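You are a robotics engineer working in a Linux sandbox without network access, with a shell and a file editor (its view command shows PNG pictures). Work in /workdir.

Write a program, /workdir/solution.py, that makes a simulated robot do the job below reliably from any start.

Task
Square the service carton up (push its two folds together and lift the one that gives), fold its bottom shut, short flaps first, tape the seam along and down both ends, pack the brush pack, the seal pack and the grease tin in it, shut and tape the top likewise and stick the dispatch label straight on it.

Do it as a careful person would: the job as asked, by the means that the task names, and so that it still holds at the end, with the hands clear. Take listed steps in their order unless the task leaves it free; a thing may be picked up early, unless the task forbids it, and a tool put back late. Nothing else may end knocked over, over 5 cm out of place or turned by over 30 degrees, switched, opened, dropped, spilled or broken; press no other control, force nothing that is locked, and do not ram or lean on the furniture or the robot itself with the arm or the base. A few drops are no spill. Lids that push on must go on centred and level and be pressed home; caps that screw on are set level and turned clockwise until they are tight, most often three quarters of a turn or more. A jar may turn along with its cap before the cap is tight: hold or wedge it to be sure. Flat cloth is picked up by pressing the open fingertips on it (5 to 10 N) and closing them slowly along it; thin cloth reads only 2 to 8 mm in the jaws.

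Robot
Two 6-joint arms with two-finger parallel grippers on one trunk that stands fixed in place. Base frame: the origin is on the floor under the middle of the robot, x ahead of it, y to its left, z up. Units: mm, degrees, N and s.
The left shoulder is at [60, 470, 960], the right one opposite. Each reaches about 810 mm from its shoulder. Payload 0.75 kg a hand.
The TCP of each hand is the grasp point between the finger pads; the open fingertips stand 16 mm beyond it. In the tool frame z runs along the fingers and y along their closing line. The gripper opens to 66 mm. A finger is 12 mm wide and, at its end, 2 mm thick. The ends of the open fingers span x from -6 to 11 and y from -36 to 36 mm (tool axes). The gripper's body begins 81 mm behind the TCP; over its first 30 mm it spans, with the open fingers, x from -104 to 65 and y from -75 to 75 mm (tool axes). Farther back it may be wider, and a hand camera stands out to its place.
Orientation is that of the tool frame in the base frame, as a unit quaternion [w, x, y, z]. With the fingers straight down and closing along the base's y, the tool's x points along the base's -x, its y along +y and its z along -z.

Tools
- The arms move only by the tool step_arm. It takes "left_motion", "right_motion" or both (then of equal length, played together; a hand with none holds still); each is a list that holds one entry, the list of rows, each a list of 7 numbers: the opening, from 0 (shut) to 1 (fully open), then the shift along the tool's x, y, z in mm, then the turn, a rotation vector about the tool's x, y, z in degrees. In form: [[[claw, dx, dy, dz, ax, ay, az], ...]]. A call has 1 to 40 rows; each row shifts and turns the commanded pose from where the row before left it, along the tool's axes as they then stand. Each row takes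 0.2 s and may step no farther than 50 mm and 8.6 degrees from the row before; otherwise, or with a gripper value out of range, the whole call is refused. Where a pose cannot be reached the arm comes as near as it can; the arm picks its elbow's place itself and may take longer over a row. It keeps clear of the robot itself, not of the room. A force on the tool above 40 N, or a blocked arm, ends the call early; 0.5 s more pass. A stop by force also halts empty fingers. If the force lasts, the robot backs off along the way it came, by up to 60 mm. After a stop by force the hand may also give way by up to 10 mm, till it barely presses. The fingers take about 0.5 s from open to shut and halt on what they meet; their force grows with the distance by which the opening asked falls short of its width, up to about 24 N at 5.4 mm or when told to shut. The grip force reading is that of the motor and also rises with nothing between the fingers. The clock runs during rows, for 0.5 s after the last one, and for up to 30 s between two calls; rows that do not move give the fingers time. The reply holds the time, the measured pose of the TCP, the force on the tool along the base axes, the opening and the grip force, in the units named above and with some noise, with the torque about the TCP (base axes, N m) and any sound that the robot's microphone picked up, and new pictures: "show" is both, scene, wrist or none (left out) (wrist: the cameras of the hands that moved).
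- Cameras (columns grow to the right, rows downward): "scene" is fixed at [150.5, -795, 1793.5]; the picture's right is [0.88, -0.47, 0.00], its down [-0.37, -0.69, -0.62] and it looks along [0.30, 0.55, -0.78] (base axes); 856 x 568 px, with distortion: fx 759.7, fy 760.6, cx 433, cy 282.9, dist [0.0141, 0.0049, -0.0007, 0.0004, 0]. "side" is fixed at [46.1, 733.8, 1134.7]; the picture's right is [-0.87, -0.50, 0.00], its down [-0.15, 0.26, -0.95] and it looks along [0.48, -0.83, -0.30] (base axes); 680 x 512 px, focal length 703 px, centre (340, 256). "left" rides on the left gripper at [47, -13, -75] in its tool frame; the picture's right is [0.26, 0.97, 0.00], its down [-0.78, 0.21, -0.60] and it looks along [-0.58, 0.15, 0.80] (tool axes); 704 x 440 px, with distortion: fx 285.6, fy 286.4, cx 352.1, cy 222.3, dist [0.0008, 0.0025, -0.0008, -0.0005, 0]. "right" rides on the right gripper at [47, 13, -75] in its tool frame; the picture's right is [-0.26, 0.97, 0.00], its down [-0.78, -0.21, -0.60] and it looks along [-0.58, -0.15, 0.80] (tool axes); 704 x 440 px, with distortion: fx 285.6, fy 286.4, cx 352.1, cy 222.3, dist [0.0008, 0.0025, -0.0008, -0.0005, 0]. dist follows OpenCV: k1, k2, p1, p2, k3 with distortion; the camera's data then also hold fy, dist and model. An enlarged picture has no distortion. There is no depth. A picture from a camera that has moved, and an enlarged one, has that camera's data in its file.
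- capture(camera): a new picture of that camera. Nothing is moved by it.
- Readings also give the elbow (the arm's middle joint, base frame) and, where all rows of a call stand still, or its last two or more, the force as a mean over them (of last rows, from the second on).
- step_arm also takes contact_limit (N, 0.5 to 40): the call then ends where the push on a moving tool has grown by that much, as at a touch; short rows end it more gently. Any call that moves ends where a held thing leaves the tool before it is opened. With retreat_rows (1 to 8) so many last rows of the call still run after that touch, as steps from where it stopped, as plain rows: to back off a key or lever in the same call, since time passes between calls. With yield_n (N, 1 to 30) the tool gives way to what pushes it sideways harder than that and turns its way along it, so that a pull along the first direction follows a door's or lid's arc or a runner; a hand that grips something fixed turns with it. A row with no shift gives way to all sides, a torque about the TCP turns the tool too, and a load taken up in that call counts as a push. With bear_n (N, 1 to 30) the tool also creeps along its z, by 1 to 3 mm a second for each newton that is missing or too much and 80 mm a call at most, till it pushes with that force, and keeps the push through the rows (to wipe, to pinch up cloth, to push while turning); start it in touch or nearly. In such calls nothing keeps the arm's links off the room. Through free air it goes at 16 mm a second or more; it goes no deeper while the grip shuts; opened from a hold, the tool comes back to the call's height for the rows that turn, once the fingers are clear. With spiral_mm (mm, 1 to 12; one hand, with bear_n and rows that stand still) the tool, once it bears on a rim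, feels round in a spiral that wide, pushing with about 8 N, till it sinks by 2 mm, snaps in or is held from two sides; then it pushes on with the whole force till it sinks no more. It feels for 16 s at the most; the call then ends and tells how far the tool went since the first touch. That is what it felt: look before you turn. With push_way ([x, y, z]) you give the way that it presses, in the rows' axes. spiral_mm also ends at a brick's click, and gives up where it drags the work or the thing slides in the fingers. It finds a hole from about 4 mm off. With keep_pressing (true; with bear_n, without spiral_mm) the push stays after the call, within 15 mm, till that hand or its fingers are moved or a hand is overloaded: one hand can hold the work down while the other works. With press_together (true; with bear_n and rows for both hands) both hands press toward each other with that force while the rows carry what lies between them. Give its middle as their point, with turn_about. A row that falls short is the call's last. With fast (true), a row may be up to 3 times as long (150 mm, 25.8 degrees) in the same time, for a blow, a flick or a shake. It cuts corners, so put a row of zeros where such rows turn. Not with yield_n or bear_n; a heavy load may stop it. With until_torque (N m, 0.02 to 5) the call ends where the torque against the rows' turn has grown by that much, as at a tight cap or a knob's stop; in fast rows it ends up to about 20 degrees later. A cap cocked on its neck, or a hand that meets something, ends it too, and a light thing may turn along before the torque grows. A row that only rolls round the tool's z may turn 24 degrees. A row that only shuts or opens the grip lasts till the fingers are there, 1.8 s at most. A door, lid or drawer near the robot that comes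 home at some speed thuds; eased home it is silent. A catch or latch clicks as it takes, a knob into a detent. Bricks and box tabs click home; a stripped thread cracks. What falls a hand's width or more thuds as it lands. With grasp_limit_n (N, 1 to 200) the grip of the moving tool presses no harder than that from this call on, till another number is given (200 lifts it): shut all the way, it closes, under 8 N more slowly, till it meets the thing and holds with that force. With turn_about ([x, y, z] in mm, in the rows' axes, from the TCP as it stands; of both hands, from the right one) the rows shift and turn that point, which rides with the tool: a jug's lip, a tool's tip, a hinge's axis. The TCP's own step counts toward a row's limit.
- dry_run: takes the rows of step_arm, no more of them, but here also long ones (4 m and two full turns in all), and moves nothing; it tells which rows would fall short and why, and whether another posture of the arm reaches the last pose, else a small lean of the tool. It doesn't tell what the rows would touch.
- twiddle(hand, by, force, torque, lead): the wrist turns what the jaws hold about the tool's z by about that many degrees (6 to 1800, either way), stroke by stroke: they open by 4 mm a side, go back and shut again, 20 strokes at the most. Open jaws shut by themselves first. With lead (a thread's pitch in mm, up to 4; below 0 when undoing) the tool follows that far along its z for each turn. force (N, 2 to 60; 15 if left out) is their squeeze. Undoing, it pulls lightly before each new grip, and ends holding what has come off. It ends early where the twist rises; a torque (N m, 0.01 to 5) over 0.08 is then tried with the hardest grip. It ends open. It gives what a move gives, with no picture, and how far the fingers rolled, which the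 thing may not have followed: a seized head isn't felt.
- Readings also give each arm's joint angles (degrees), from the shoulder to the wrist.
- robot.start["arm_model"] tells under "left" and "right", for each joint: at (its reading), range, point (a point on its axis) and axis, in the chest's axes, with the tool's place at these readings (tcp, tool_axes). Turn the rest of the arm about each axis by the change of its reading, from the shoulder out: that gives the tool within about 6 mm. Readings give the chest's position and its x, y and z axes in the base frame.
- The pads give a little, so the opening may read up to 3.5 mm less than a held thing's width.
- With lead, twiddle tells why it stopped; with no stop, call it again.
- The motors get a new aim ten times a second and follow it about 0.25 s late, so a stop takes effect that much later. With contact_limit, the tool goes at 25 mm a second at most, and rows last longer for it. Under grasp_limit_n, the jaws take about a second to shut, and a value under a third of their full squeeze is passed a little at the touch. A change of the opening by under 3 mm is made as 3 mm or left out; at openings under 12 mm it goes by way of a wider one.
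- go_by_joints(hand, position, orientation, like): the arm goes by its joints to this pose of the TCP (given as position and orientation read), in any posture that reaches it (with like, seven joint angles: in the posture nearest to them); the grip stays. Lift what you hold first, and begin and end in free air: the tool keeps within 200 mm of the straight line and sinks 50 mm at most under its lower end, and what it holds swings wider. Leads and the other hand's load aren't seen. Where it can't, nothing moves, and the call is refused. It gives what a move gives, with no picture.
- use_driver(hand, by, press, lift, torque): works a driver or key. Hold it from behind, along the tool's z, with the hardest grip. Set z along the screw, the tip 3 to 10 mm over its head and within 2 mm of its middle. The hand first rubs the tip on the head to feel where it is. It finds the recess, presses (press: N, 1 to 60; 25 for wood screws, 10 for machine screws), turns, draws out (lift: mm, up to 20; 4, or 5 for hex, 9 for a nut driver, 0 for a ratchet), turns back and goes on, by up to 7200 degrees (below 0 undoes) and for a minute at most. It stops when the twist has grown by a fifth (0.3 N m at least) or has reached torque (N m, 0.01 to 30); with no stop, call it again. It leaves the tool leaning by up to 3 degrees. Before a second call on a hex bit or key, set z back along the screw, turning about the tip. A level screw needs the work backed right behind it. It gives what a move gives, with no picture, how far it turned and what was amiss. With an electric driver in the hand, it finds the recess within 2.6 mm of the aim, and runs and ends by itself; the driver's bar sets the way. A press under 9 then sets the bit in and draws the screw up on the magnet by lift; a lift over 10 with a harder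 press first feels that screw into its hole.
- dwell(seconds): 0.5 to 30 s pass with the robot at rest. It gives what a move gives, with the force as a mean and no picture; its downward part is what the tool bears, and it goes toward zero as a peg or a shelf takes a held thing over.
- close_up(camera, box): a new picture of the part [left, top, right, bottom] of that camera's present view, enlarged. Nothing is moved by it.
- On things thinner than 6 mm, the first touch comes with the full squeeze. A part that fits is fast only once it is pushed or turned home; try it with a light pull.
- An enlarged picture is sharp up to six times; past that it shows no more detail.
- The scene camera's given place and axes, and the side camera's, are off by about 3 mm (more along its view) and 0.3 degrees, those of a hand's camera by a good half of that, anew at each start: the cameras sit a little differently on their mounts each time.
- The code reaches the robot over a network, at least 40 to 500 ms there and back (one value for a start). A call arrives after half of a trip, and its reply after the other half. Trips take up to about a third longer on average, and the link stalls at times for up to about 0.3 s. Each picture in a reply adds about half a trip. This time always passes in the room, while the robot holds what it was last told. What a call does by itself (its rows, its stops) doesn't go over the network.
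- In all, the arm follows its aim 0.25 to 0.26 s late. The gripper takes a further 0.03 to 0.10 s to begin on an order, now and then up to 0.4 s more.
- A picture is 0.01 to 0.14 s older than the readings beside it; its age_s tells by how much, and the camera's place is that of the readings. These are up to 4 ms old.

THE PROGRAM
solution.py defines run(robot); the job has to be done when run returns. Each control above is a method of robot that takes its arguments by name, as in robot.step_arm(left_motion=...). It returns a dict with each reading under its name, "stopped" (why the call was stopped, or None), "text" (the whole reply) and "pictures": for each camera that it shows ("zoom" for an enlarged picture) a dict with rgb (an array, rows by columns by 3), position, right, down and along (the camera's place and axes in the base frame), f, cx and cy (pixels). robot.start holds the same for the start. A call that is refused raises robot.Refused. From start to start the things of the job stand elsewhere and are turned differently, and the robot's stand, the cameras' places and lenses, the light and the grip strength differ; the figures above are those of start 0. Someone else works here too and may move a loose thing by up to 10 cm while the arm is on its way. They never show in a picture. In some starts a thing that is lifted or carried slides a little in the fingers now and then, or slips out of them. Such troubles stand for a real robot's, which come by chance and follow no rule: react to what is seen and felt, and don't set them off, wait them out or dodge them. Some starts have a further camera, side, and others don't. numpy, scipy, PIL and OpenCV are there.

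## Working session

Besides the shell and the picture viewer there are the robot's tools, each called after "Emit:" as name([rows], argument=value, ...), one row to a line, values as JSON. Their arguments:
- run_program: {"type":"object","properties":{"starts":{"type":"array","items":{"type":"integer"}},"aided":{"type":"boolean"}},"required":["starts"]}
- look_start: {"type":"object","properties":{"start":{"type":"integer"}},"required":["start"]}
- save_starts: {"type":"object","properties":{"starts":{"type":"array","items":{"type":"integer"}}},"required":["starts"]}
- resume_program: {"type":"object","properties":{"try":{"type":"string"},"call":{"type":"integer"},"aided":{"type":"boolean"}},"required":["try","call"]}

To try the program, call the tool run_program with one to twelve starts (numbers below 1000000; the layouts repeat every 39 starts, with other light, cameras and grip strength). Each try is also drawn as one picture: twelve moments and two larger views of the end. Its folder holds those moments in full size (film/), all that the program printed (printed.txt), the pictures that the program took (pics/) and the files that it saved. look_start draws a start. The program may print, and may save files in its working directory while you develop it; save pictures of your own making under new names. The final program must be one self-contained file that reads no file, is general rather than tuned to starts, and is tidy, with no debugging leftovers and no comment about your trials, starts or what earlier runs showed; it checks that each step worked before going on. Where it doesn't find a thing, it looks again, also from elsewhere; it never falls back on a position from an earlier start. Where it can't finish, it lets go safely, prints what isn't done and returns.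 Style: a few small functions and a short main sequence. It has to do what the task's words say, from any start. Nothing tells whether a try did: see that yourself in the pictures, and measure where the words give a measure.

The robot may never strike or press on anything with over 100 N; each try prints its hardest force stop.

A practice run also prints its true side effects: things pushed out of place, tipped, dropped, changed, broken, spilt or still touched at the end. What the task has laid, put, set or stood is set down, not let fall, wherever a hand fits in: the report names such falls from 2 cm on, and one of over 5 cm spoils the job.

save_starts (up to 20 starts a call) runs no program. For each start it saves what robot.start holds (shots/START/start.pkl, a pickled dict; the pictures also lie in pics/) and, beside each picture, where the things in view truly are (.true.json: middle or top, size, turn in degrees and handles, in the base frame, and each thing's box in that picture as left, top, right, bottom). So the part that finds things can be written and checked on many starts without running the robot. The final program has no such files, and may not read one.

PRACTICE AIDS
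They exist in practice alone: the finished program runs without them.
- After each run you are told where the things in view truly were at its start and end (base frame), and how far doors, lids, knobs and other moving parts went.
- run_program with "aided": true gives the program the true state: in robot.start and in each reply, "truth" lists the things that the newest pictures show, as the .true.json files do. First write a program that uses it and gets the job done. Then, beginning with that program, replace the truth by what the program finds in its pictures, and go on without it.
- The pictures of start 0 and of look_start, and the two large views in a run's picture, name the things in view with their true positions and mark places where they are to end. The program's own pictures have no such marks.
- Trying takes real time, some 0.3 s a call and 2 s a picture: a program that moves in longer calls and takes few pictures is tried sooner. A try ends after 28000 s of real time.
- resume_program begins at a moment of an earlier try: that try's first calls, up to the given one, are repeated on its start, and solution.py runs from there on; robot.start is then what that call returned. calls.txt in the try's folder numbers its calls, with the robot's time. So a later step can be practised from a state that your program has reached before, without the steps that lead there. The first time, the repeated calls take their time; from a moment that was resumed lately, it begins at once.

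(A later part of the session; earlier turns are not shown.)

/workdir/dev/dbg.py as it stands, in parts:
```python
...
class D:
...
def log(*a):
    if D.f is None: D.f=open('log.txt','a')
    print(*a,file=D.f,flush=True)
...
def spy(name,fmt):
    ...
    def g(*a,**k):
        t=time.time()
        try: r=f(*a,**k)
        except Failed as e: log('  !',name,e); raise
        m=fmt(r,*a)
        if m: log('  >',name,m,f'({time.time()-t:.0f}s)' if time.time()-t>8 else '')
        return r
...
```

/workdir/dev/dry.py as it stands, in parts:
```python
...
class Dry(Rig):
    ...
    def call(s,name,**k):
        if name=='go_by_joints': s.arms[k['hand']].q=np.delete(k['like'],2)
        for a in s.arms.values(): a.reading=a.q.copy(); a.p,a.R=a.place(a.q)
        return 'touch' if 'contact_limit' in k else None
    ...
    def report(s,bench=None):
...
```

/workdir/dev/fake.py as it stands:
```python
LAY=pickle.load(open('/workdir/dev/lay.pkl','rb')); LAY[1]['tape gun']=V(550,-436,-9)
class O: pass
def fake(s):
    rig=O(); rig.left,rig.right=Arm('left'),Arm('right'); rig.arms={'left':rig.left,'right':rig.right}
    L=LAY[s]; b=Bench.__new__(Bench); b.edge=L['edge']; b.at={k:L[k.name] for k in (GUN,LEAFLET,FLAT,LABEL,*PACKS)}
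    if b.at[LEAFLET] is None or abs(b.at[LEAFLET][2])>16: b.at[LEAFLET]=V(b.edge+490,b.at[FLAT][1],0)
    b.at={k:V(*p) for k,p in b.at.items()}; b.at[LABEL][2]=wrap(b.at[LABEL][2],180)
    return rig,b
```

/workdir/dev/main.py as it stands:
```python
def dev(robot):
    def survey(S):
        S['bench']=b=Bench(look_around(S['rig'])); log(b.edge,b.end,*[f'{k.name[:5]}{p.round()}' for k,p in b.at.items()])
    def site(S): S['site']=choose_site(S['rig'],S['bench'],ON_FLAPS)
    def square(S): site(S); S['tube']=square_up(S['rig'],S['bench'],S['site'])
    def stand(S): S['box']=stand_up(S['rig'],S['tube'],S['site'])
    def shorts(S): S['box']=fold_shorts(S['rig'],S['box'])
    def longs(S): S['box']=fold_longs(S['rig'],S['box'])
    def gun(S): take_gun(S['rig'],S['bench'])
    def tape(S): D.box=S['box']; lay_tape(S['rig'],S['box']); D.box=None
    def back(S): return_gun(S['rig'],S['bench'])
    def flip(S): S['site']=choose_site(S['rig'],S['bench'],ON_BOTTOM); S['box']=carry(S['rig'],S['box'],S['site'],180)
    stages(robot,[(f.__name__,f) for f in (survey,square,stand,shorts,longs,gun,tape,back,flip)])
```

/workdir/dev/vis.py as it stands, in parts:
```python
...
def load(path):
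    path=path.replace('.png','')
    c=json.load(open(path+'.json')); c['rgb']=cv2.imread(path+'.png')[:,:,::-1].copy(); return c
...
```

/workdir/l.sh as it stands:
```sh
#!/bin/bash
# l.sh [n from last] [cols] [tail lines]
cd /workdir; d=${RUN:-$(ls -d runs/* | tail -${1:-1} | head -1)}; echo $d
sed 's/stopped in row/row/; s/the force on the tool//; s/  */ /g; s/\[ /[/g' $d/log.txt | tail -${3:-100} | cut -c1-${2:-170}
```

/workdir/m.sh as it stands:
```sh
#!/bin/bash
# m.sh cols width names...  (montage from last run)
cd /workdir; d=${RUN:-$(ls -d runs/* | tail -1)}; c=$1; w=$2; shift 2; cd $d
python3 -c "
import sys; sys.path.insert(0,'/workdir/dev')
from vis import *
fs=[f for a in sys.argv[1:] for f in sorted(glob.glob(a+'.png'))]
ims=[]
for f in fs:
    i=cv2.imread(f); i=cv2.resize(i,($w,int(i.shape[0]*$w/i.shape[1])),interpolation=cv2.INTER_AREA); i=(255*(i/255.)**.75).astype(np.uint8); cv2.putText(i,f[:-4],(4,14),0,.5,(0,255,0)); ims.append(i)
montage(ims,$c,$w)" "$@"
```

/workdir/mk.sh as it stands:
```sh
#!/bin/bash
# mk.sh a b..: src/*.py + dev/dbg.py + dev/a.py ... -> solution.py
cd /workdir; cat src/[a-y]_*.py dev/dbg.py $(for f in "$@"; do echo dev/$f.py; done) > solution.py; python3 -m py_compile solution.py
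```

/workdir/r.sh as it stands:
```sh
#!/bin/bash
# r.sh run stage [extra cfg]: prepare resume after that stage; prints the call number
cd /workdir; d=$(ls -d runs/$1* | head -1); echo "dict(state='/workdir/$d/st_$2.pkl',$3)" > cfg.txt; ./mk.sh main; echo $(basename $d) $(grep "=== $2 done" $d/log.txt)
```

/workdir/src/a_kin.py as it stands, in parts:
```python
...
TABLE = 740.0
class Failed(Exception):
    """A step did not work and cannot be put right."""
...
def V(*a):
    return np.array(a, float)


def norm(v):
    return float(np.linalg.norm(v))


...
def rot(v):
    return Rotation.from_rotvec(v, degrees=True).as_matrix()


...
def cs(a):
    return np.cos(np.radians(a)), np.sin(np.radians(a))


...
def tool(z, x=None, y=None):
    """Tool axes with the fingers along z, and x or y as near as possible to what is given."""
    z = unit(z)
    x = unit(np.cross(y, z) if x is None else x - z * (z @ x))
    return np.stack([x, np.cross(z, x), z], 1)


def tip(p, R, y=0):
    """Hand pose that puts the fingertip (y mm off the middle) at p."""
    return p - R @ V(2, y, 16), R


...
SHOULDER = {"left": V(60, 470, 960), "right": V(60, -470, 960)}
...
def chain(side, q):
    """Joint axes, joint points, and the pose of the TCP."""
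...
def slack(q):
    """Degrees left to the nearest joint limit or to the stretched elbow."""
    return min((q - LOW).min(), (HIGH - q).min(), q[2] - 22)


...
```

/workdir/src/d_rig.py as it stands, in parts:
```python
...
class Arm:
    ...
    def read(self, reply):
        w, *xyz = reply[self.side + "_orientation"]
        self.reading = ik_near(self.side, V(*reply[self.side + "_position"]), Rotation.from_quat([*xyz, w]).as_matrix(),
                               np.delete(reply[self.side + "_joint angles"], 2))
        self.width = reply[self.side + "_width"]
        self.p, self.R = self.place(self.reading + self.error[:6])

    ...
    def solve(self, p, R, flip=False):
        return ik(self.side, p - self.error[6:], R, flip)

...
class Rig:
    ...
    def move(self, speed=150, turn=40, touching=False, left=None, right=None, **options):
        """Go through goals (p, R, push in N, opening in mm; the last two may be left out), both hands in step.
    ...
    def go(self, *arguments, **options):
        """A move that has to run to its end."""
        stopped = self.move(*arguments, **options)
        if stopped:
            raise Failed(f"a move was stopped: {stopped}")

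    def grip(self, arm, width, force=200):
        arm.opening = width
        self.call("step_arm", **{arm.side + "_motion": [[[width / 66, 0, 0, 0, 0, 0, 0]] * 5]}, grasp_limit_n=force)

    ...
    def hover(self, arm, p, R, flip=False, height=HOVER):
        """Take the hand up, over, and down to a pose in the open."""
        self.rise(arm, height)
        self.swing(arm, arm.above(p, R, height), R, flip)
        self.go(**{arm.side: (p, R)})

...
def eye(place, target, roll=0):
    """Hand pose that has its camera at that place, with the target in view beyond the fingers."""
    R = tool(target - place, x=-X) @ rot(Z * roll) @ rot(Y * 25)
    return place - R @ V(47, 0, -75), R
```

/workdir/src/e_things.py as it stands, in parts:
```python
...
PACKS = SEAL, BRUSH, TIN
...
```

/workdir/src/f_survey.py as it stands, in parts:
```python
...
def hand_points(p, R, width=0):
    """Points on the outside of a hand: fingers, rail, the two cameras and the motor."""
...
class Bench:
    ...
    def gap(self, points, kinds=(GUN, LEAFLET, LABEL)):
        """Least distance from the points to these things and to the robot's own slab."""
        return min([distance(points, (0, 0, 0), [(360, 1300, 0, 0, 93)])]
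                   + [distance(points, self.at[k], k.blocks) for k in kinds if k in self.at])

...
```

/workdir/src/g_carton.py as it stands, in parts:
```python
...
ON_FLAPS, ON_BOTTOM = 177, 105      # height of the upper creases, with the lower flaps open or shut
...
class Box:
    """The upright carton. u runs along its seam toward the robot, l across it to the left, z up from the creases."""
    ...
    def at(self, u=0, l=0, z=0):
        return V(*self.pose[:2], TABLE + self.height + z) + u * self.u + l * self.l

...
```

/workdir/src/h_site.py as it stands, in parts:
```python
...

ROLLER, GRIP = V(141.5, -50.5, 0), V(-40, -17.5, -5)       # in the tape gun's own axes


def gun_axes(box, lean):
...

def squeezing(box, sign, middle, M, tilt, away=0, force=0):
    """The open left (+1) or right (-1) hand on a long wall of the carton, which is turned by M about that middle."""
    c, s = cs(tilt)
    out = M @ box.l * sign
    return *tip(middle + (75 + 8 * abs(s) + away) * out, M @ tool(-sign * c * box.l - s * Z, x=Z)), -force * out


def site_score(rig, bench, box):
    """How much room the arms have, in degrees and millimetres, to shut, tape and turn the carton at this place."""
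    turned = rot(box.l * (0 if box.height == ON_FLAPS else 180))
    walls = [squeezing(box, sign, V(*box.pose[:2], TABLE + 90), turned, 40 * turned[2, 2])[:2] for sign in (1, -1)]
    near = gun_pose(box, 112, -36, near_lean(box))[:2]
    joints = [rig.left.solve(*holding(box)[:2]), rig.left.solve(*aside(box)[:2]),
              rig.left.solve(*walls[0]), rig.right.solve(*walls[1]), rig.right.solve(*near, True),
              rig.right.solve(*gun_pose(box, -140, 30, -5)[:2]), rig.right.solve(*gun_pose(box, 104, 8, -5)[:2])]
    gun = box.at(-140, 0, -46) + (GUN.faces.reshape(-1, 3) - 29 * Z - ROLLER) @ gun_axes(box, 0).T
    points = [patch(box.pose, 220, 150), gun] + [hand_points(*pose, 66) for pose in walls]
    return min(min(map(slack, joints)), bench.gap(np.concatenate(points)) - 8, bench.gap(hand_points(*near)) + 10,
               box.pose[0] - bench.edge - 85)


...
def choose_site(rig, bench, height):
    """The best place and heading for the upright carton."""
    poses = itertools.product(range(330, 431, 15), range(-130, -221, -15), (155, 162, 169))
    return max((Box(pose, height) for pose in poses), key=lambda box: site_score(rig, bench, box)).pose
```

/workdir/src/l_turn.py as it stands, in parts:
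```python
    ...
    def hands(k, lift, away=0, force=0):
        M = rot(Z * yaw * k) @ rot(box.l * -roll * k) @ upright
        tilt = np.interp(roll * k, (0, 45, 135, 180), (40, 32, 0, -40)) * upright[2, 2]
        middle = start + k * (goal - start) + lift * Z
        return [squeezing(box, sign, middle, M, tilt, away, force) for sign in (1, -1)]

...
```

```bash
cd /workdir && cat > dev/x1.py <<'E'
def carry(rig, box, site, roll=0):
    def both(speed, *poses, **k):
        left, right = zip(*poses)
        rig.move(speed, 30, left=list(left), right=list(right), **k)
    def z(tag):
        rig.call("dwell",seconds=.5); log('    z',tag,D.truth.get('carton',{}).get('centre'),D.truth.get('back wall',{}).get('centre'),rig.left.p,rig.right.p,V(*rig.reply['left_wrist_force']))
    D.quiet=True
    def trial(tag,hands,w):
        for arm, pose in zip(rig.arms.values(), hands(25, 35)):
            arm.opening = w
            rig.hover(arm, *pose[:2])
        both(40, hands(5, 15), hands(0), hands(0, 0, 15)); z(tag)
        both(40, hands(25, 0, 15)); z(''); rig.call("dwell",seconds=3); z(''); both(30, hands(0, 0, 15)); both(30, hands(0), hands(0,10), hands(25,35))
    def H(h,tilt,M=np.eye(3)):
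        return lambda lift, away=0, force=0:[squeezing(box, sign, V(*box.pose[:2], TABLE + h+lift), M, tilt, away+3, force) for sign in (1, -1)]
    trial('tilt0',H(148,0),66)
    trial('tilt15',H(140,15),66)
    trial('shut20',H(140,20),0)
    trial('other corner',H(130,-35,rot(box.l*-179)),66)
    raise Failed('enough')
E
./mk.sh x1 main
```

```text
(no output)
```

Emit:
resume_program(try="072_start1", call=259, aided=true)

```text
start 1: the program ran to its end; ended at 927 s after 58 calls; force stops 0; side effects: none; picture: runs/078_start1/film.png
truly, at the start (base frame, mm): service carton middle [435.0, -66.0, 742.0], turned -100.0 degrees; brush pack middle [335.0, 120.0, 755.0], turned 16.0 degrees; service carton inside top [391.0, -59.0, 818.0], turned -100.0 degrees; seal pack middle [433.0, 399.0, 753.0], turned -142.0 degrees; grease tin middle [553.0, 334.0, 757.0], turned 23.0 degrees; dispatch label middle [525.0, 218.0, 815.0], turned -91.0 degrees; label feeder middle [551.0, 217.0, 777.0], turned -91.0 degrees; service carton front bottom flap middle [348.0, -51.0, 742.0], turned to 0.0 degrees (shut 90.0, open 0.0); service carton back bottom flap middle [322.0, -199.0, 751.0], turned to 0.0 degrees (shut 90.0, open 0.0); service carton left bottom flap middle [358.0, -17.0, 748.0], turned to 0.0 degrees (shut 90.0, open 0.0); service carton back wall middle [410.0, -214.0, 751.0], turned to 178.0 degrees (shut 90.0, open 0.0); service carton left wall middle [441.0, -32.0, 748.0], turned to 2.0 degrees (shut 90.0, open 0.0); service carton right bottom flap middle [320.0, -234.0, 744.0], turned to -0.0 degrees (shut 90.0, open 0.0); service carton right wall middle [404.0, -249.0, 744.0], turned to 2.0 degrees (shut 90.0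, open 0.0); service carton front top flap middle [523.0, -81.0, 742.0], turned to 0.0 degrees (shut 90.0, open 0.0); service carton left top flap middle [525.0, -46.0, 748.0], turned to 0.0 degrees (shut 90.0, open 0.0)
truly, at the end (base frame, mm): service carton middle [392.0, -72.0, 866.0], turned 168.0 degrees; brush pack middle [376.0, 275.0, 755.0], turned 1.0 degrees; service carton inside top [377.0, -148.0, 911.0], turned 168.0 degrees; seal pack middle [433.0, 399.0, 753.0], turned -142.0 degrees; grease tin middle [553.0, 334.0, 757.0], turned 23.0 degrees; dispatch label middle [525.0, 218.0, 815.0], turned -91.0 degrees; service carton back wall middle [358.0, -222.0, 866.0], turned to 91.1 degrees (shut 90.0, open 0.0); service carton back bottom flap middle [366.0, -185.0, 917.0], turned to 90.2 degrees (shut 90.0, open 0.0); service carton front bottom flap middle [384.0, -110.0, 917.0], turned to 90.2 degrees (shut 90.0, open 0.0); service carton front top flap middle [392.0, -73.0, 778.0], turned to 0.2 degrees (shut 90.0, open 0.0); service carton back top flap middle [358.0, -222.0, 778.0], turned to 0.2 degrees (shut 90.0, open 0.0); service carton left bottom flap middle [447.0, -162.0, 913.0], turned to 89.9 degrees (shut 90.0, open 0.0); service carton right bottom flap middle [303.0, -133.0, 913.0], turned to 89.9 degrees (shut 90.0, open 0.0); service carton left wall middle [485.0, -170.0, 866.0], turned to 88.9 degrees (shut 90.0, open 0.0); service carton right wall middle [266.0, -125.0, 866.0], turned to 88.9 degrees (shut 90.0, open 0.0); service carton left top flap middle [485.0, -170.0, 782.0], turned to -0.0 degrees (shut 90.0, open 0.0)
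truly, parts that move: service carton front bottom flap turns from 90 (shut) to 0 (open) degrees: 0 at the start, 0 to 90.3 on the way, 90.2 at the end; service carton back bottom flap turns from 90 (shut) to 0 (open) degrees: 0 at the start, 0 to 90.3 on the way, 90.2 at the end; service carton left bottom flap turns from 90 (shut) to 0 (open) degrees: 0 at the start, 0 to 90 on the way, 89.9 at the end; service carton back wall turns from 90 (shut) to 0 (open) degrees: 178 at the start, 91.1 to 178 on the way, 91.1 at the end; service carton left wall turns from 90 (shut) to 0 (open) degrees: 2 at the start, 2 to 88.9 on the way, 88.9 at the end; service carton right bottom flap turns from 90 (shut) to 0 (open) degrees: -0 at the start, -0 to 90 on the way, 89.9 at the end; service carton right wall turns from 90 (shut) to 0 (open) degrees: 2 at the start, 2 to 88.9 on the way, 88.9 at the end; service carton front top flap turns from 90 (shut) to 0 (open) degrees: 0 at the start, 0 to 1.6 on the way, 0.2 at the end
EXC Failed('enough')
```

```bash
cd /workdir && ./l.sh 1 260 30
```

```text
runs/078_start1
 > choose_site [360. -130. 162.] score 16 
 z tilt0 [392.0, -71.0, 866.0] [359.0, -221.0, 866.0] [399.5 -52.7 885.1] [363.5 -238.8 883.9] [-1. 25.1 3.7]
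 z [389.0, -72.0, 882.0] [356.0, -222.0, 890.0] [396.8 -52.9 900. ] [360.6 -238.7 907.7] [10.3 9. -6.2]
 z [389.0, -72.0, 882.0] [355.0, -222.0, 890.0] [396.1 -52.8 900.8] [360. -238.8 907.8] [7.6 11.3 -5.6]
 z tilt15 [393.0, -72.0, 866.0] [359.0, -222.0, 866.0] [403.3 -52.5 885.6] [363.1 -241.1 882.6] [-0.9 25.8 3.4]
 z [390.0, -73.0, 878.0] [356.0, -223.0, 891.0] [400.1 -52.3 896.9] [360.4 -240.3 907.1] [12.2 8.6 -6.7]
 z [389.0, -73.0, 878.0] [355.0, -222.0, 891.0] [399.1 -52. 897.4] [359.7 -240.2 906.9] [9.9 9.3 -5.6]
 z shut20 [394.0, -72.0, 866.0] [359.0, -221.0, 866.0] [403.7 -52.6 885. ] [363.8 -241.3 882.8] [-3.6 26.8 2.3]
 z [394.0, -72.0, 866.0] [358.0, -221.0, 868.0] [401.7 -51.1 904.7] [361.8 -240.1 908.7] [2.3 21.1 -4. ]
 z [394.0, -71.0, 866.0] [358.0, -221.0, 868.0] [403. -51.3 907.3] [362.5 -240.1 909.6] [4. 20.4 -2.9]
 z other corner [392.0, -72.0, 866.0] [358.0, -222.0, 866.0] [400.9 -56. 882.1] [362.9 -237.7 880.8] [-2.9 25.8 2.7]
 z [392.0, -72.0, 866.0] [358.0, -222.0, 869.0] [397.8 -55.2 899.6] [360.1 -237.3 907.3] [2. 19.9 -4.2]
 z [392.0, -72.0, 866.0] [358.0, -222.0, 869.0] [399.2 -55.3 902.2] [361. -237.5 908.5] [4.5 17.9 -4.1]
EXC Failed('enough') [('stages', 1447), ('flip', 1481), ('carry', 1469)]
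```

```bash
cd /workdir
python3 - <<'E'
s=open('/workdir/src/h_site.py').read()
a=s.index('def squeezing'); b=s.index('def site_score')
s=s[:a]+'''def squeezing(pose, roll, grip, lift=0, away=0, force=0):
    """Both open hands on the carton's long sides; it stands upright at roll 0, and on its top flaps at 180.

    Only the ends of the finger pads hold on card, so the hands stay nearly square to the sides."""
    M, (c, s) = rot(Z * pose[2]) @ rot(Y * roll), cs(roll)
    middle = V(*pose[:2], TABLE + 111 * abs(s) + max(54 * c, -126 * c) + lift) + M @ grip
    up = M[:, 2] * np.sign(grip[2])
    return [(*tip(middle + (79 + away) * out, tool(-out - .14 * up, x=-up)), -force * out) for out in (-M[:, 1], M[:, 1])]


'''+s[b:]
s=s.replace('''    turned = rot(box.l * (0 if box.height == ON_FLAPS else 180))
    walls = [squeezing(box, sign, V(*box.pose[:2], TABLE + 90), turned, 40 * turned[2, 2])[:2] for sign in (1, -1)]
''','''    walls = [pose[:2] for pose in squeezing(box.pose, *((180, GRIPS[0]) if box.height == ON_FLAPS else (0, GRIPS[1])), away=15)]
''').replace("in the tape gun's own axes\n","in the tape gun's own axes\nGRIPS = V(50, 0, -32), V(50, 0, 92)                        # on the carton, for its two quarter turns\n")
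open('/workdir/src/h_site.py','w').write(s)
E
cat > src/l_turn.py <<'E'
# ---------------------------------------------------------------- turning over and opening the top

def carry(rig, start, goal, rolls, grip):
    """Take the carton between the open hands, and set it down at the goal, rolled from one angle to the other."""
    def hands(k, *how):
        return squeezing(start + k * (goal - start), rolls[0] + k * (rolls[1] - rolls[0]), grip, *how)

    def both(speed, *poses):
        left, right = zip(*poses)
        rig.go(speed, 30, left=list(left), right=list(right))

    for arm, pose in zip(rig.arms.values(), hands(0, 30, 25)):
        arm.opening = 66
        rig.hover(arm, *pose[:2])
    both(40, hands(0, 0, 15), hands(0), hands(0, 0, 0, 15))
    both(80, *[hands(k, 30, 0, 15) for k in np.linspace(0, 1, 10)])
    both(30, hands(1, 0, 0, 15))
    both(40, hands(1), hands(1, 0, 15), hands(1, 30, 25))


def turn_over(rig, box, site):
    halfway = (box.pose + site) / 2
    carry(rig, box.pose, halfway, (180, MID), GRIPS[0])
    carry(rig, halfway, site, (MID, 2*MID-180), GRIPS[1])
    return look_at_box(rig, Box(site, ON_BOTTOM), rig.left, rig.right)
MID=270
E
cat > /tmp/t.py <<'E'
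for f in('off','fake','dry'): exec(open(f'/workdir/dev/{f}.py').read())
look_at_box=lambda rig,box,*a:box
S=pickle.load(open('/workdir/dev/sites.pkl','rb'))
for MID,o in((270,50),(90,-50)):
  GRIPS = V(o, 0, -32), V(o, 0, 92)
  for s in (0,1,2,5,6,7,10,19,23,31,37):
    r,b=fake(s); a,c=S[s]
    rig=Dry()
    try: turn_over(rig,Box(a,ON_FLAPS),c); e=''
    except Failed as x: e=x
    W=np.array([chain(h,q)[1][4] for h,q,_ in rig.trace if h=='right']); J=np.array([q for h,q,_ in rig.trace if h=='right'])
    print(s,a,c,rig.report(b),e,W.min(0))
E
time python3 /tmp/t.py
```

```text
0 [ 390. -130.  162.] [ 405. -130.  169.]  L slack6 j5min64 step6 gap57 R slack-1 j5min65 step5 gap122 the right arm cannot reach [ 385. -226.  994.] [ 125.5 -686.4  930. ]
1 [ 360. -130.  169.] [ 360. -130.  162.]  L slack18 j5min58 step6 gap112 R slack-1 j5min68 step5 gap94 the right arm cannot reach [ 359. -227.  994.] [ 125.5 -686.6  930. ]
2 [ 345. -145.  169.] [ 330. -130.  169.]  L slack15 j5min55 step6 gap62 R slack-1 j5min70 step5 gap116 the right arm cannot reach [ 344. -239.  994.] [ 125.2 -686.3  930. ]
5 [ 405. -190.  169.] [ 405. -145.  169.]  L slack1 j5min54 step7 gap50 R slack-1 j5min75 step5 gap128 the right arm cannot reach [ 402. -276.  998.] [ 125.3 -688.8  930. ]
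6 [ 330. -190.  169.] [ 330. -190.  162.]  L slack14 j5min51 step6 gap32 R slack-6 j5min76 step6 gap139 the right arm cannot reach [ 324. -286.  998.] [ 124.2 -686.4  930. ]
7 [ 375. -205.  162.] [ 405. -175.  169.]  L slack-4 j5min67 step5 gap62 R slack19 j5min80 step5 gap152 the left arm cannot reach [ 458. -112.  917.] [ 124.1 -686.6  952.5]
10 [ 345. -130.  169.] [ 360. -190.  169.]  L slack10 j5min55 step6 gap32 R slack-6 j5min70 step5 gap149 the right arm cannot reach [ 345. -239.  998.] [ 125.4 -686.3  930. ]
19 [ 345. -160.  169.] [ 360. -160.  162.]  L slack13 j5min55 step6 gap62 R slack-6 j5min72 step5 gap116 the right arm cannot reach [ 342. -256.  998.] [ 124.9 -686.4  930. ]
23 [ 345. -130.  169.] [ 345. -205.  162.]  L slack17 j5min56 step6 gap32 R slack-1 j5min70 step5 gap149 the right arm cannot reach [ 344. -241.  994.] [ 125.4 -686.3  930. ]
31 [ 345. -205.  169.] [ 360. -160.  169.]  L slack11 j5min50 step7 gap52 R slack-4 j5min78 step5 gap149 the right arm cannot reach [ 345. -291.  998.] [ 124.1 -686.8  930. ]
37 [ 345. -130.  155.] [ 360. -190.  162.]  L slack6 j5min69 step6 gap32 R slack-5 j5min59 step7 gap115 the right arm cannot reach [ 332. -237.  991.] [ 125.2 -684.5  930. ]
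0 [ 390. -130.  162.] [ 405. -130.  169.]  L slack1 j5min60 step8 gap95 R slack2 j5min58 step9 gap34 the left arm cannot reach [382. -29. 990.] [ 125.8 -684.2  901. ]
1 [ 360. -130.  169.] [ 360. -130.  162.]  L slack-4 j5min59 step8 gap103 R slack3 j5min52 step11 gap-3 the left arm cannot reach [355. -30. 989.] [ 125.6 -684.3  901. ]
2 [ 345. -145.  169.] [ 330. -130.  169.]  L slack-3 j5min55 step8 gap13 R slack1 j5min57 step13 gap47 the left arm cannot reach [328. -36. 989.] [ 125.1 -684.   901. ]
5 [ 405. -190.  169.] [ 405. -145.  169.]  L slack-2 j5min55 step8 gap81 R slack10 j5min72 step9 gap46 the left arm cannot reach [382. -57. 990.] [ 124.4 -685.7  901. ]
6 [ 330. -190.  169.] [ 330. -190.  162.]  L slack-5 j5min52 step8 gap46 R slack-2 j5min68 step19 gap36 the left arm cannot reach [325. -90. 989.] [ 123.5 -683.   901. ]
7 [ 375. -205.  162.] [ 405. -175.  169.]  L slack-2 j5min61 step8 gap66 R slack0 j5min76 step10 gap57 the left arm cannot reach [ 444. -107.  944.] [ 123.8 -684.2  930. ]
10 [ 345. -130.  169.] [ 360. -190.  169.]  L slack-2 j5min52 step8 gap11 R slack1 j5min67 step12 gap47 the left arm cannot reach [342. -76. 989.] [ 125.5 -683.9  901. ]
19 [ 345. -160.  169.] [ 360. -160.  162.]  L slack-6 j5min55 step8 gap64 R slack1 j5min58 step14 gap-7 the left arm cannot reach [351. -60. 989.] [ 124.7 -684.1  901. ]
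23 [ 345. -130.  169.] [ 345. -205.  162.]  L slack1 j5min55 step8 gap11 R slack1 j5min59 step15 gap-7 the left arm cannot reach [331. -82. 990.] [ 125.5 -683.9  901. ]
31 [ 345. -205.  169.] [ 360. -160.  169.]  L slack-1 j5min51 step8 gap22 R slack1 j5min73 step12 gap-0 the left arm cannot reach [342. -72. 989.] [ 123.1 -683.6  901. ]
37 [ 345. -130.  155.] [ 360. -190.  162.]  L slack-5 j5min73 step8 gap85 R slack-6 j5min37 step10 gap18 the left arm cannot reach [421. -85. 901.] [ 126.7 -683.1  906. ]
real	0m4.497s
user	0m4.486s
sys	0m0.085s
```

```bash
cd /workdir && cat > /tmp/t.py <<'E'
for f in('off','fake','dry'): exec(open(f'/workdir/dev/{f}.py').read())
rig=Dry()
for pose in(V(360,-130,165),V(400,-170,180)):
  for o,rolls in((50,(180,270,270,360)),(-50,(180,90,90,0))):
    print(pose,o)
    for r,g in zip(rolls,(-32,-32,92,92)):
        P=squeezing(pose,r,V(o,0,g))
        print('  ',r,*[a.solve(*p[:2]).round().astype(int) for a,p in zip(rig.arms.values(),P)])
E
python3 /tmp/t.py
```

```text
[ 360. -130.  165.] 50
   180 [  38   55   66   95   66 -120] [   9   23  137  110   74 -161]
   270 [ 44  43  99 120  68 122] [ 24  27 155 137  91  89]
   270 [35 84 11 91 78 -6] [  4  34 121 100  85 -66]
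   360 [  43   42   96  106   66 -140] [  22   22  154  126   79 -176]
[ 360. -130.  165.] -50
   180 [  43   41   96  105   65 -138] [  22   18  154  126   77 -174]
   90 [ 37  61  59  97  78 -31] [  8  30 133 105  86 -74]
   90 [ 48  38 112 127  71 114] [ 41  28 163 153 100  85]
   0 [  38   56   66   95   66 -121] [   9   26  136  111   75 -163]
[ 400. -170.  180.] 50
   180 [  42   52   72  109   51 -128] [   1   34  111   86   83 -145]
   270 [ 52  44  96 143  57 113] [  2  30 136  99  88 104]
   270 [ 37  69  43 102  63 -25] [  1  47  90  85  95 -47]
   360 [  50   43   94  126   52 -146] [   1   27  133   89   82 -160]
[ 400. -170.  180.] -50
   180 [  50   41   94  125   51 -145] [   1   24  134   88   82 -158]
   90 [ 41  58  67 110  64 -39] [  1  40 107  84  94 -57]
   90 [ 58  41 105 152  59 105] [  2  27 148 100  89  95]
   0 [  42   53   72  110   52 -129] [   1   36  111   86   83 -146]
```

```bash
cd /workdir && python3 - <<'E'
s=open('/workdir/src/h_site.py').read()
s=s.replace("GRIPS = V(50, 0, -32), V(50, 0, 92)                        # on the carton, for its two quarter turns\n","ON_WALL, ON_FLAP = -32 * Z, 92 * Z                         # grips on the carton, from the middle of its walls\n")
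s=s.replace("(180, GRIPS[0])","(180, ON_WALL)").replace("(0, GRIPS[1])","(0, ON_FLAP)").replace("rig.left.solve(*walls[0]), rig.right.solve(*walls[1])","rig.left.solve(*walls[0], True), rig.right.solve(*walls[1], True)")
open('/workdir/src/h_site.py','w').write(s)
s=open('/workdir/src/l_turn.py').read()
s=s.replace("rig.hover(arm, *pose[:2])","rig.hover(arm, *pose[:2], True)")
s=s[:s.index('def turn_over')]+'''def squeezing_room(rig, bench, pose, roll, grip):
    """Least room, in degrees and millimetres, that the arms have in this hold."""
    rooms = []
    for arm, (p, R, _) in zip(rig.arms.values(), squeezing(pose, roll, grip, away=8)):
        wrist = p - 200 * R[:, 2] - SHOULDER[arm.side]
        rooms += [slack(arm.solve(p, R, True)), (norm(wrist[:2]) - 170) / 3, bench.gap(hand_points(p, R, 66), bench.at) - 5]
    return min(rooms)


def turn_over(rig, bench, box, site):
    """Stand the carton on its bottom at the site, in two quarter turns."""
    def quarter(start, goal, rolls, grip):
        grips = [grip + off * X for off in (-50, -25, 0, 25, 50)]
        rooms = [min(squeezing_room(rig, bench, *hold, g) for hold in zip((start, goal), rolls)) for g in grips]
        return max(rooms), (start, goal, rolls, grips[np.argmax(rooms)])

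    rests = [V(x, y, 175) for x in (340, 380, 420) for y in (-130, -165, -200) if x > bench.edge + 60]
    plans = [(quarter(box.pose, rest, (180, 180 + turn), ON_WALL), quarter(rest, site, (180 + turn, 180 + 2 * turn), ON_FLAP))
             for rest in rests for turn in (90, -90)]
    for _, how in max(plans, key=lambda plan: min(room for room, _ in plan)):
        carry(rig, *how)
    return look_at_box(rig, Box(site, ON_BOTTOM), rig.left, rig.right)
'''
open('/workdir/src/l_turn.py','w').write(s)
s=open('/workdir/dev/main.py').read()
s=s.replace("carry(S['rig'],S['box'],S['site'],180)","turn_over(S['rig'],S['bench'],S['box'],S['site'])")
open('/workdir/dev/main.py','w').write(s)
E
cat > /tmp/t.py <<'E'
for f in('off','fake','dry'): exec(open(f'/workdir/dev/{f}.py').read())
look_at_box=lambda rig,box,*a:box
_c=carry
def carry(rig,a,b,r,g): H.append(f'{b[:2]}{r[1]} {g[0]:.0f}'); _c(rig,a,b,r,g)
for s in (0,1,2,5,6,7,8,10,11,19,23,31,34,37):
    r,b=fake(s); a=choose_site(r,b,ON_FLAPS); c=choose_site(r,b,ON_BOTTOM); H=[]
    for k in PACKS: del b.at[k]
    rig=Dry(); t=time.time()
    try: turn_over(rig,b,Box(a,ON_FLAPS),c); e=''
    except Failed as x: e=x
    print(s,a,c,f'{site_score(r,b,Box(a,ON_FLAPS)):.0f} {site_score(r,b,Box(c,ON_BOTTOM)):.0f}',*H,rig.report(b),e,f'{time.time()-t:.0f}s')
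E
time python3 /tmp/t.py
```

```text
0 [ 405. -130.  162.] [ 405. -130.  169.] 15 16 [ 420. -130.]90 -50 [ 405. -130.]0 -25  L slack9 j5min9 step18 gap30 R slack15 j5min9 step18 gap75  0s
1 [ 360. -130.  169.] [ 360. -130.  162.] 23 16 [ 420. -130.]90 -50 [ 360. -130.]0 -25  L slack9 j5min9 step18 gap67 R slack15 j5min9 step18 gap21  0s
2 [ 345. -145.  169.] [ 330. -130.  169.] 27 16 [ 420. -130.]90 -50 [ 330. -130.]0 -50  L slack9 j5min9 step18 gap89 R slack15 j5min9 step18 gap46  0s
5 [ 405. -130.  162.] [ 405. -160.  169.] 15 16 [ 420. -130.]90 -50 [ 405. -160.]0 -25  L slack9 j5min9 step18 gap11 R slack15 j5min9 step18 gap75  0s
6 [ 345. -205.  162.] [ 330. -190.  162.] 15 12 [ 420. -130.]90 -25 [ 330. -190.]0 -25  L slack6 j5min8 step18 gap61 R slack15 j5min8 step18 gap21  0s
7 [ 405. -130.  162.] [ 405. -175.  169.] 15 14 [ 420. -130.]90 -50 [ 405. -175.]0 -25  L slack9 j5min9 step18 gap11 R slack15 j5min9 step18 gap75  0s
8 [ 405. -160.  162.] [ 405. -175.  169.] 12 14 [ 420. -130.]90 -50 [ 405. -175.]0 -25  L slack9 j5min9 step18 gap67 R slack15 j5min9 step18 gap21  0s
10 [ 360. -130.  169.] [ 360. -190.  169.] 24 13 [ 340. -130.]270 25 [ 360. -190.]360 50  L slack12 j5min9 step18 gap11 R slack13 j5min8 step18 gap21  0s
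11 [ 405. -130.  162.] [ 405. -130.  169.] 15 16 [ 420. -130.]90 -50 [ 405. -130.]0 -25  L slack9 j5min9 step18 gap11 R slack15 j5min9 step18 gap75  0s
19 [ 360. -175.  169.] [ 360. -160.  162.] 22 12 [ 420. -130.]90 -50 [ 360. -160.]0 -25  L slack9 j5min8 step18 gap42 R slack15 j5min8 step18 gap21  1s
23 [ 360. -130.  169.] [ 345. -205.  162.] 24 13 [ 420. -130.]90 -50 [ 345. -205.]0 -25  L slack7 j5min9 step18 gap40 R slack15 j5min9 step18 gap21  0s
31 [ 360. -145.  169.] [ 360. -175.  169.] 25 16 [ 340. -165.]270 25 [ 360. -175.]360 50  L slack8 j5min8 step18 gap12 R slack10 j5min8 step18 gap21  0s
34 [ 405. -130.  162.] [ 405. -160.  169.] 15 16 [ 420. -130.]90 -50 [ 405. -160.]0 -25  L slack9 j5min9 step18 gap11 R slack15 j5min9 step18 gap75  0s
37 [ 360. -130.  169.] [ 360. -190.  162.] 23 13 [ 420. -130.]90 -50 [ 360. -190.]0 -25  L slack7 j5min9 step18 gap35 R slack15 j5min9 step18 gap21  1s
real	0m12.209s
user	0m12.022s
sys	0m0.085s
```

```bash
cd /workdir && ./r.sh 072 back "stop='flip',snap=('flip',)"
```

```text
072_start1 === back done call=259 t=787
```

Emit:
resume_program(try="072_start1", call=259, aided=true)

```text
start 1: the program ran to its end; ended at 905 s after 44 calls; force stops 0; side effects: none; picture: runs/079_start1/film.png
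truly, at the start (base frame, mm): service carton middle [435.0, -66.0, 742.0], turned -100.0 degrees; brush pack middle [335.0, 120.0, 755.0], turned 16.0 degrees; service carton inside top [391.0, -59.0, 818.0], turned -100.0 degrees; seal pack middle [433.0, 399.0, 753.0], turned -142.0 degrees; grease tin middle [553.0, 334.0, 757.0], turned 23.0 degrees; dispatch label middle [525.0, 218.0, 815.0], turned -91.0 degrees; label feeder middle [551.0, 217.0, 777.0], turned -91.0 degrees; service carton front bottom flap middle [348.0, -51.0, 742.0], turned to 0.0 degrees (shut 90.0, open 0.0); service carton back bottom flap middle [322.0, -199.0, 751.0], turned to 0.0 degrees (shut 90.0, open 0.0); service carton left bottom flap middle [358.0, -17.0, 748.0], turned to 0.0 degrees (shut 90.0, open 0.0); service carton back wall middle [410.0, -214.0, 751.0], turned to 178.0 degrees (shut 90.0, open 0.0); service carton left wall middle [441.0, -32.0, 748.0], turned to 2.0 degrees (shut 90.0, open 0.0); service carton right bottom flap middle [320.0, -234.0, 744.0], turned to -0.0 degrees (shut 90.0, open 0.0); service carton right wall middle [404.0, -249.0, 744.0], turned to 2.0 degrees (shut 90.0, open 0.0); service carton front top flap middle [523.0, -81.0, 742.0], turned to 0.0 degrees (shut 90.0, open 0.0); service carton left top flap middle [525.0, -46.0, 748.0], turned to 0.0 degrees (shut 90.0, open 0.0)
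truly, at the end (base frame, mm): service carton middle [320.0, -36.0, 792.0], turned -7.0 degrees; brush pack middle [376.0, 275.0, 755.0], turned 1.0 degrees; service carton inside top [310.0, -112.0, 748.0], turned -7.0 degrees; seal pack middle [433.0, 399.0, 753.0], turned -142.0 degrees; grease tin middle [553.0, 334.0, 757.0], turned 23.0 degrees; dispatch label middle [525.0, 218.0, 815.0], turned -91.0 degrees; service carton front top flap middle [319.0, -42.0, 881.0], turned to 9.7 degrees (shut 90.0, open 0.0); service carton back top flap middle [303.0, -188.0, 881.0], turned to 1.2 degrees (shut 90.0, open 0.0); service carton left top flap middle [201.0, -98.0, 877.0], turned to 0.9 degrees (shut 90.0, open 0.0); service carton right top flap middle [423.0, -126.0, 877.0], turned to -0.7 degrees (shut 90.0, open 0.0); service carton back wall middle [303.0, -188.0, 792.0], turned to 91.0 degrees (shut 90.0, open 0.0); service carton left wall middle [201.0, -98.0, 792.0], turned to 89.0 degrees (shut 90.0, open 0.0); service carton right wall middle [423.0, -126.0, 792.0], turned to 89.0 degrees (shut 90.0, open 0.0); service carton front bottom flap middle [315.0, -73.0, 742.0], turned to 90.3 degrees (shut 90.0, open 0.0); service carton back bottom flap middle [308.0, -150.0, 742.0], turned to 90.2 degrees (shut 90.0, open 0.0); service carton left bottom flap middle [239.0, -102.0, 746.0], turned to 89.9 degrees (shut 90.0, open 0.0)
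truly, parts that move: service carton front bottom flap turns from 90 (shut) to 0 (open) degrees: 0 at the start, 0 to 90.3 on the way, 90.3 at the end; service carton back bottom flap turns from 90 (shut) to 0 (open) degrees: 0 at the start, 0 to 90.3 on the way, 90.2 at the end; service carton left bottom flap turns from 90 (shut) to 0 (open) degrees: 0 at the start, 0 to 90 on the way, 89.9 at the end; service carton back wall turns from 90 (shut) to 0 (open) degrees: 178 at the start, 91 to 178 on the way, 91 at the end; service carton left wall turns from 90 (shut) to 0 (open) degrees: 2 at the start, 2 to 89 on the way, 89 at the end; service carton right bottom flap turns from 90 (shut) to 0 (open) degrees: -0 at the start, -0 to 90 on the way, 89.9 at the end; service carton right wall turns from 90 (shut) to 0 (open) degrees: 2 at the start, 2 to 89 on the way, 89 at the end; service carton front top flap turns from 90 (shut) to 0 (open) degrees: 0 at the start, -0.1 to 26.9 on the way, 9.7 at the end
```

```bash
cd /workdir && ./l.sh 1 210 30; ./m.sh 2 600 'flip_*'
```

```text
runs/079_start1
 > choose_site [360. -130. 162.] score 16 
#260 carry:1308 L[375 -81 1042] e[-1 0 -8] F[-6 9 -4] w66 c[393, -70, 866] y168 t90 W89 B90,90,90,90 T.,.,1,0
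#261 carry:1308 L[541 -31 1081] e[3 2 -3] F[6 -9 0] w66 c[393, -70, 866] y168 t90 W89 B90,90,90,90 T0,.,1,0
#263 carry:1308 L[357 -16 1047] e[1 3 -3] F[6 -7 -2] w66 c[393, -70, 866] y168 t90 W89 B90,90,90,90 T.,.,1,0
#264 carry:1308 L[353 -21 937] e[-2 -2 5] F[2 -2 2] w66 c[393, -70, 866] y168 t90 W89 B90,90,90,90 T.,0,1,.
#265 carry:1308 R[516 -443 1045] e[-2 0 -5] F[1 0 -5] w66 c[393, -70, 866] y168 t90 W89 B90,90,90,90 T0,0,1,.
#269 carry:1308 R[307 -250 933] e[0 3 1] F[2 -1 2] w66 c[393, -70, 866] y168 t90 W89 B90,90,90,90 T.,0,1,0
#270 both:1304 L[353 -44 906] e[3 -1 4] F[-2 26 4] w66 R[315 -229 900] e[3 -1 -2] F[-8 -24 3] w66 c[392, -71, 866] y168 t90 W89 B90,90,90,90 T.,0,1,0
#271 both:1304 L[466 -39 931] e[2 0 0] F[-10 24 2] w66 R[449 -228 931] e[1 0 0] F[-8 -16 4] w66 c[424, -54, 887] y-126 t90 W89 B90,90,90,90 T.,0,0,0
#272 both:1304 L[467 -39 901] e[3 0 0] F[-9 22 2] w66 R[449 -228 901] e[1 0 0] F[-8 -15 3] w66 c[425, -54, 856] y-128 t90 W89 B90,90,90,90 T0,0,0,0
#273 both:1304 L[469 -13 926] e[2 1 -5] F[11 -7 -6] w66 R[446 -253 927] e[1 -1 -4] F[6 1 -6] w66 c[427, -54, 854] y-94 t91 W89 B90,90,90,90 T1,0,0,0
#277 carry:1308 L[337 -3 910] e[2 -1 4] F[-4 5 4] w66 
#281 carry:1308 R[317 -241 907] e[3 0 1] F[-3 0 4] w66 
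#282 both:1304 L[320 -34 875] e[-12 -7 -1] F[-3 10 2] w66 R[312 -210 873] e[-4 5 -3] F[-1 -7 3] w66 c[419, -50, 854] y-141 t91 W89 B90,90,90,90 T1,0,7,9
#283 both:1304 L[389 -62 934] e[-24 -14 13] F[-8 11 8] w66 R[352 -222 924] e[-2 5 4] F[-5 -4 5] w66 c[328, -49, 826] y-13 t90 W89 B90,90,90,90 T1,0,14,11
#284 both:1304 L[388 -69 923] e[-25 -21 33] F[-6 5 17] w66 R[353 -223 893] e[-1 4 3] F[-7 -8 6] w66 c[324, -45, 817] y-11 t90 W89 B90,90,90,90 T1,0,27,6
#285 both:1304 L[419 -24 925] e[-2 0 5] F[8 -7 1] w66 R[344 -251 917] e[-2 0 -3] F[5 1 -6] w66 c[326, -33, 815] y-12 t79 W89 B90,90,90,90 T1,-1,12,1
 > search [315. -114. 173. 90. -1. 6. -2. 2.] share 0.72 true [311.5 -112. 173. ] c[320, -36, 792] y-7 t90 W89 B90,.,90,90 T1,-1,10,1 
=== flip done call=299 t=902
 snap flip c[320, -36, 792] y-7 t90 W89 B90,.,90,90 T1,-1,10,1
```

```bash
cd /workdir && python3 - <<'E'
s=open('/workdir/src/h_site.py').read()
s=s.replace("ON_WALL, ON_FLAP = -32 * Z, 92 * Z                         # grips on the carton, from the middle of its walls\n","")
s=s.replace("(180, ON_WALL)","(180, -34 * Z)").replace("(0, ON_FLAP)","(0, 34 * Z)")
open('/workdir/src/h_site.py','w').write(s)
s=open('/workdir/src/l_turn.py').read()
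s=s.replace("ON_WALL","-34 * Z").replace("ON_FLAP)","34 * Z)")
open('/workdir/src/l_turn.py','w').write(s)
E
sed -i 's/for s in (0,1,2.*/for s in range(39):/' /tmp/t.py; time python3 /tmp/t.py | cut -c1-150
```

```text
0 [ 405. -130.  162.] [ 390. -130.  169.] 16 13 [ 380. -130.]270 0 [ 390. -130.]360 50  L slack15 j5min8 step18 gap43 R slack14 j5min8 step18 gap22  0
1 [ 360. -130.  169.] [ 360. -130.  169.] 23 16 [ 380. -130.]270 50 [ 360. -130.]360 25  L slack12 j5min8 step18 gap36 R slack15 j5min9 step18 gap51  
2 [ 345. -145.  169.] [ 330. -130.  169.] 27 9 [ 340. -130.]270 25 [ 330. -130.]360 0  L slack13 j5min8 step18 gap29 R slack13 j5min8 step18 gap36  0s
3 [ 405. -130.  162.] [ 390. -175.  169.] 16 8 [ 380. -130.]270 0 [ 390. -175.]360 50  L slack15 j5min8 step18 gap18 R slack14 j5min8 step18 gap22  0s
4 [ 405. -130.  162.] [ 390. -205.  169.] 16 1 [ 380. -130.]270 0 [ 390. -205.]360 50  L slack11 j5min8 step18 gap13 R slack14 j5min8 step18 gap22  0s
5 [ 405. -130.  162.] [ 405. -175.  169.] 16 5 [ 380. -165.]270 0 [ 405. -175.]360 50  L slack11 j5min8 step18 gap66 R slack11 j5min8 step18 gap22  0s
6 [ 345. -205.  162.] [ 330. -175.  169.] 15 -9 [ 380. -130.]90 -25 [ 330. -175.]0 0  L slack12 j5min8 step18 gap-4 R slack14 j5min8 step18 gap52  0s
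7 [ 405. -130.  162.] [ 390. -205.  169.] 16 4 [ 380. -200.]270 0 [ 390. -205.]360 50  L slack6 j5min8 step18 gap13 R slack6 j5min8 step18 gap22  0s
8 [ 405. -160.  162.] [ 390. -145.  169.] 12 4 [ 380. -130.]270 -25 [ 390. -145.]360 50  L slack15 j5min8 step18 gap33 R slack13 j5min9 step18 gap21  
9 [ 360. -145.  169.] [ 360. -145.  169.] 23 16 [ 380. -130.]270 50 [ 360. -145.]360 25  L slack12 j5min9 step18 gap38 R slack15 j5min8 step18 gap41  
10 [ 360. -130.  169.] [ 345. -220.  169.] 26 3 [ 380. -200.]90 -50 [ 345. -220.]0 0  L slack6 j5min9 step18 gap9 R slack6 j5min9 step18 gap54  0s
11 [ 405. -130.  162.] [ 405. -175.  169.] 16 6 [ 380. -165.]270 0 [ 405. -175.]360 50  L slack11 j5min8 step18 gap70 R slack11 j5min8 step18 gap22  0
12 [ 360. -130.  169.] [ 345. -220.  162.] 23 3 [ 340. -130.]270 25 [ 345. -220.]360 0  L slack2 j5min9 step18 gap2 R slack13 j5min8 step18 gap21  0s
13 [ 405. -130.  162.] [ 390. -130.  169.] 16 9 [ 380. -130.]270 0 [ 390. -130.]360 50  L slack15 j5min8 step18 gap53 R slack14 j5min8 step18 gap22  0
14 [ 405. -130.  162.] [ 375. -205.  169.] 15 -2 [ 380. -130.]270 0 [ 375. -205.]360 50  L slack13 j5min8 step18 gap13 R slack14 j5min8 step18 gap22  
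15 [ 405. -130.  162.] [ 405. -130.  169.] 16 12 [ 380. -130.]270 0 [ 405. -130.]360 50  L slack15 j5min8 step18 gap57 R slack14 j5min8 step18 gap22  
16 [ 405. -130.  162.] [ 390. -205.  169.] 16 1 [ 380. -130.]270 0 [ 390. -205.]360 50  L slack11 j5min8 step18 gap13 R slack14 j5min8 step18 gap22  0
17 [ 360. -130.  169.] [ 360. -205.  169.] 23 9 [ 380. -165.]90 -50 [ 360. -205.]0 0  L slack8 j5min9 step18 gap63 R slack11 j5min9 step18 gap22  0s
18 [ 360. -130.  169.] [ 345. -205.  169.] 27 11 [ 340. -130.]270 25 [ 345. -205.]360 25  L slack13 j5min9 step18 gap17 R slack13 j5min8 step18 gap21 
19 [ 360. -175.  169.] [ 330. -130.  169.] 22 -9 [ 380. -130.]90 -50 [ 330. -130.]0 0  L slack15 j5min8 step18 gap-1 R slack14 j5min8 step18 gap54  0s
20 [ 405. -130.  162.] [ 390. -130.  169.] 16 13 [ 380. -130.]270 0 [ 390. -130.]360 50  L slack15 j5min8 step18 gap60 R slack14 j5min8 step18 gap22  
21 [ 345. -130.  169.] [ 330. -175.  169.] 28 16 [ 380. -165.]90 -25 [ 330. -175.]0 0  L slack8 j5min9 step18 gap59 R slack11 j5min8 step18 gap22  0s
22 [ 360. -130.  169.] [ 345. -130.  169.] 27 6 [ 340. -130.]270 25 [ 345. -130.]360 25  L slack17 j5min9 step18 gap35 R slack13 j5min8 step18 gap21  
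23 [ 360. -130.  169.] [ 330. -220.  169.] 26 -2 [ 380. -130.]90 -50 [ 330. -220.]0 0  L slack10 j5min9 step18 gap6 R slack14 j5min9 step18 gap54  0s
24 [ 345. -130.  169.] [ 330. -190.  169.] 28 12 [ 380. -165.]90 -25 [ 330. -190.]0 -25  L slack8 j5min9 step18 gap45 R slack11 j5min8 step18 gap30  0
25 [ 360. -130.  169.] [ 345. -205.  162.] 27 5 [ 340. -200.]270 25 [ 345. -205.]360 0  L slack4 j5min9 step18 gap10 R slack6 j5min8 step18 gap21  0s
26 [ 405. -130.  162.] [ 405. -130.  169.] 16 12 [ 380. -130.]270 0 [ 405. -130.]360 50  L slack15 j5min8 step18 gap63 R slack14 j5min8 step18 gap22  
27 [ 405. -145.  162.] [ 405. -130.  169.] 14 12 [ 380. -130.]270 0 [ 405. -130.]360 50  L slack13 j5min9 step18 gap67 R slack14 j5min8 step18 gap22  
28 [ 405. -130.  162.] [ 390. -190.  169.] 16 8 [ 380. -130.]270 0 [ 390. -190.]360 50  L slack13 j5min8 step18 gap33 R slack14 j5min8 step18 gap22  0
29 [ 360. -145.  169.] [ 360. -130.  169.] 23 16 [ 380. -130.]270 50 [ 360. -130.]360 25  L slack12 j5min9 step18 gap32 R slack15 j5min8 step18 gap41 
30 [ 405. -130.  162.] [ 405. -145.  169.] 16 11 [ 380. -130.]270 0 [ 405. -145.]360 50  L slack15 j5min8 step18 gap41 R slack14 j5min8 step18 gap22  
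31 [ 360. -130.  169.] [ 345. -190.  162.] 26 5 [ 340. -200.]270 25 [ 345. -190.]360 0  L slack5 j5min9 step18 gap20 R slack6 j5min8 step18 gap21  0s
32 [ 405. -130.  162.] [ 390. -175.  169.] 16 9 [ 380. -130.]270 0 [ 390. -175.]360 50  L slack15 j5min8 step18 gap13 R slack14 j5min8 step18 gap22  0
33 [ 405. -145.  162.] [ 375. -130.  169.] 14 -9 [ 380. -130.]270 0 [ 375. -130.]360 50  L slack13 j5min9 step18 gap2 R slack14 j5min8 step18 gap22  0
34 [ 405. -130.  162.] [ 405. -175.  169.] 16 5 [ 380. -165.]270 0 [ 405. -175.]360 50  L slack11 j5min8 step18 gap65 R slack11 j5min8 step18 gap22  0
35 [ 360. -130.  169.] [ 345. -175.  169.] 27 11 [ 380. -165.]90 -50 [ 345. -175.]0 0  L slack11 j5min9 step18 gap63 R slack11 j5min9 step18 gap22  0s
36 [ 345. -130.  169.] [ 330. -205.  169.] 27 11 [ 340. -200.]270 25 [ 330. -205.]360 25  L slack9 j5min9 step18 gap55 R slack6 j5min8 step18 gap12  0
37 [ 360. -130.  169.] [ 345. -220.  162.] 23 3 [ 380. -200.]90 -50 [ 345. -220.]0 0  L slack2 j5min9 step18 gap6 R slack6 j5min9 step18 gap54  0s
38 [ 375. -160.  169.] [ 360. -205.  169.] 22 9 [ 380. -165.]90 -50 [ 360. -205.]0 0  L slack8 j5min8 step18 gap17 R slack11 j5min9 step18 gap54  0s
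real	0m28.501s
user	0m28.612s
sys	0m0.032s
```

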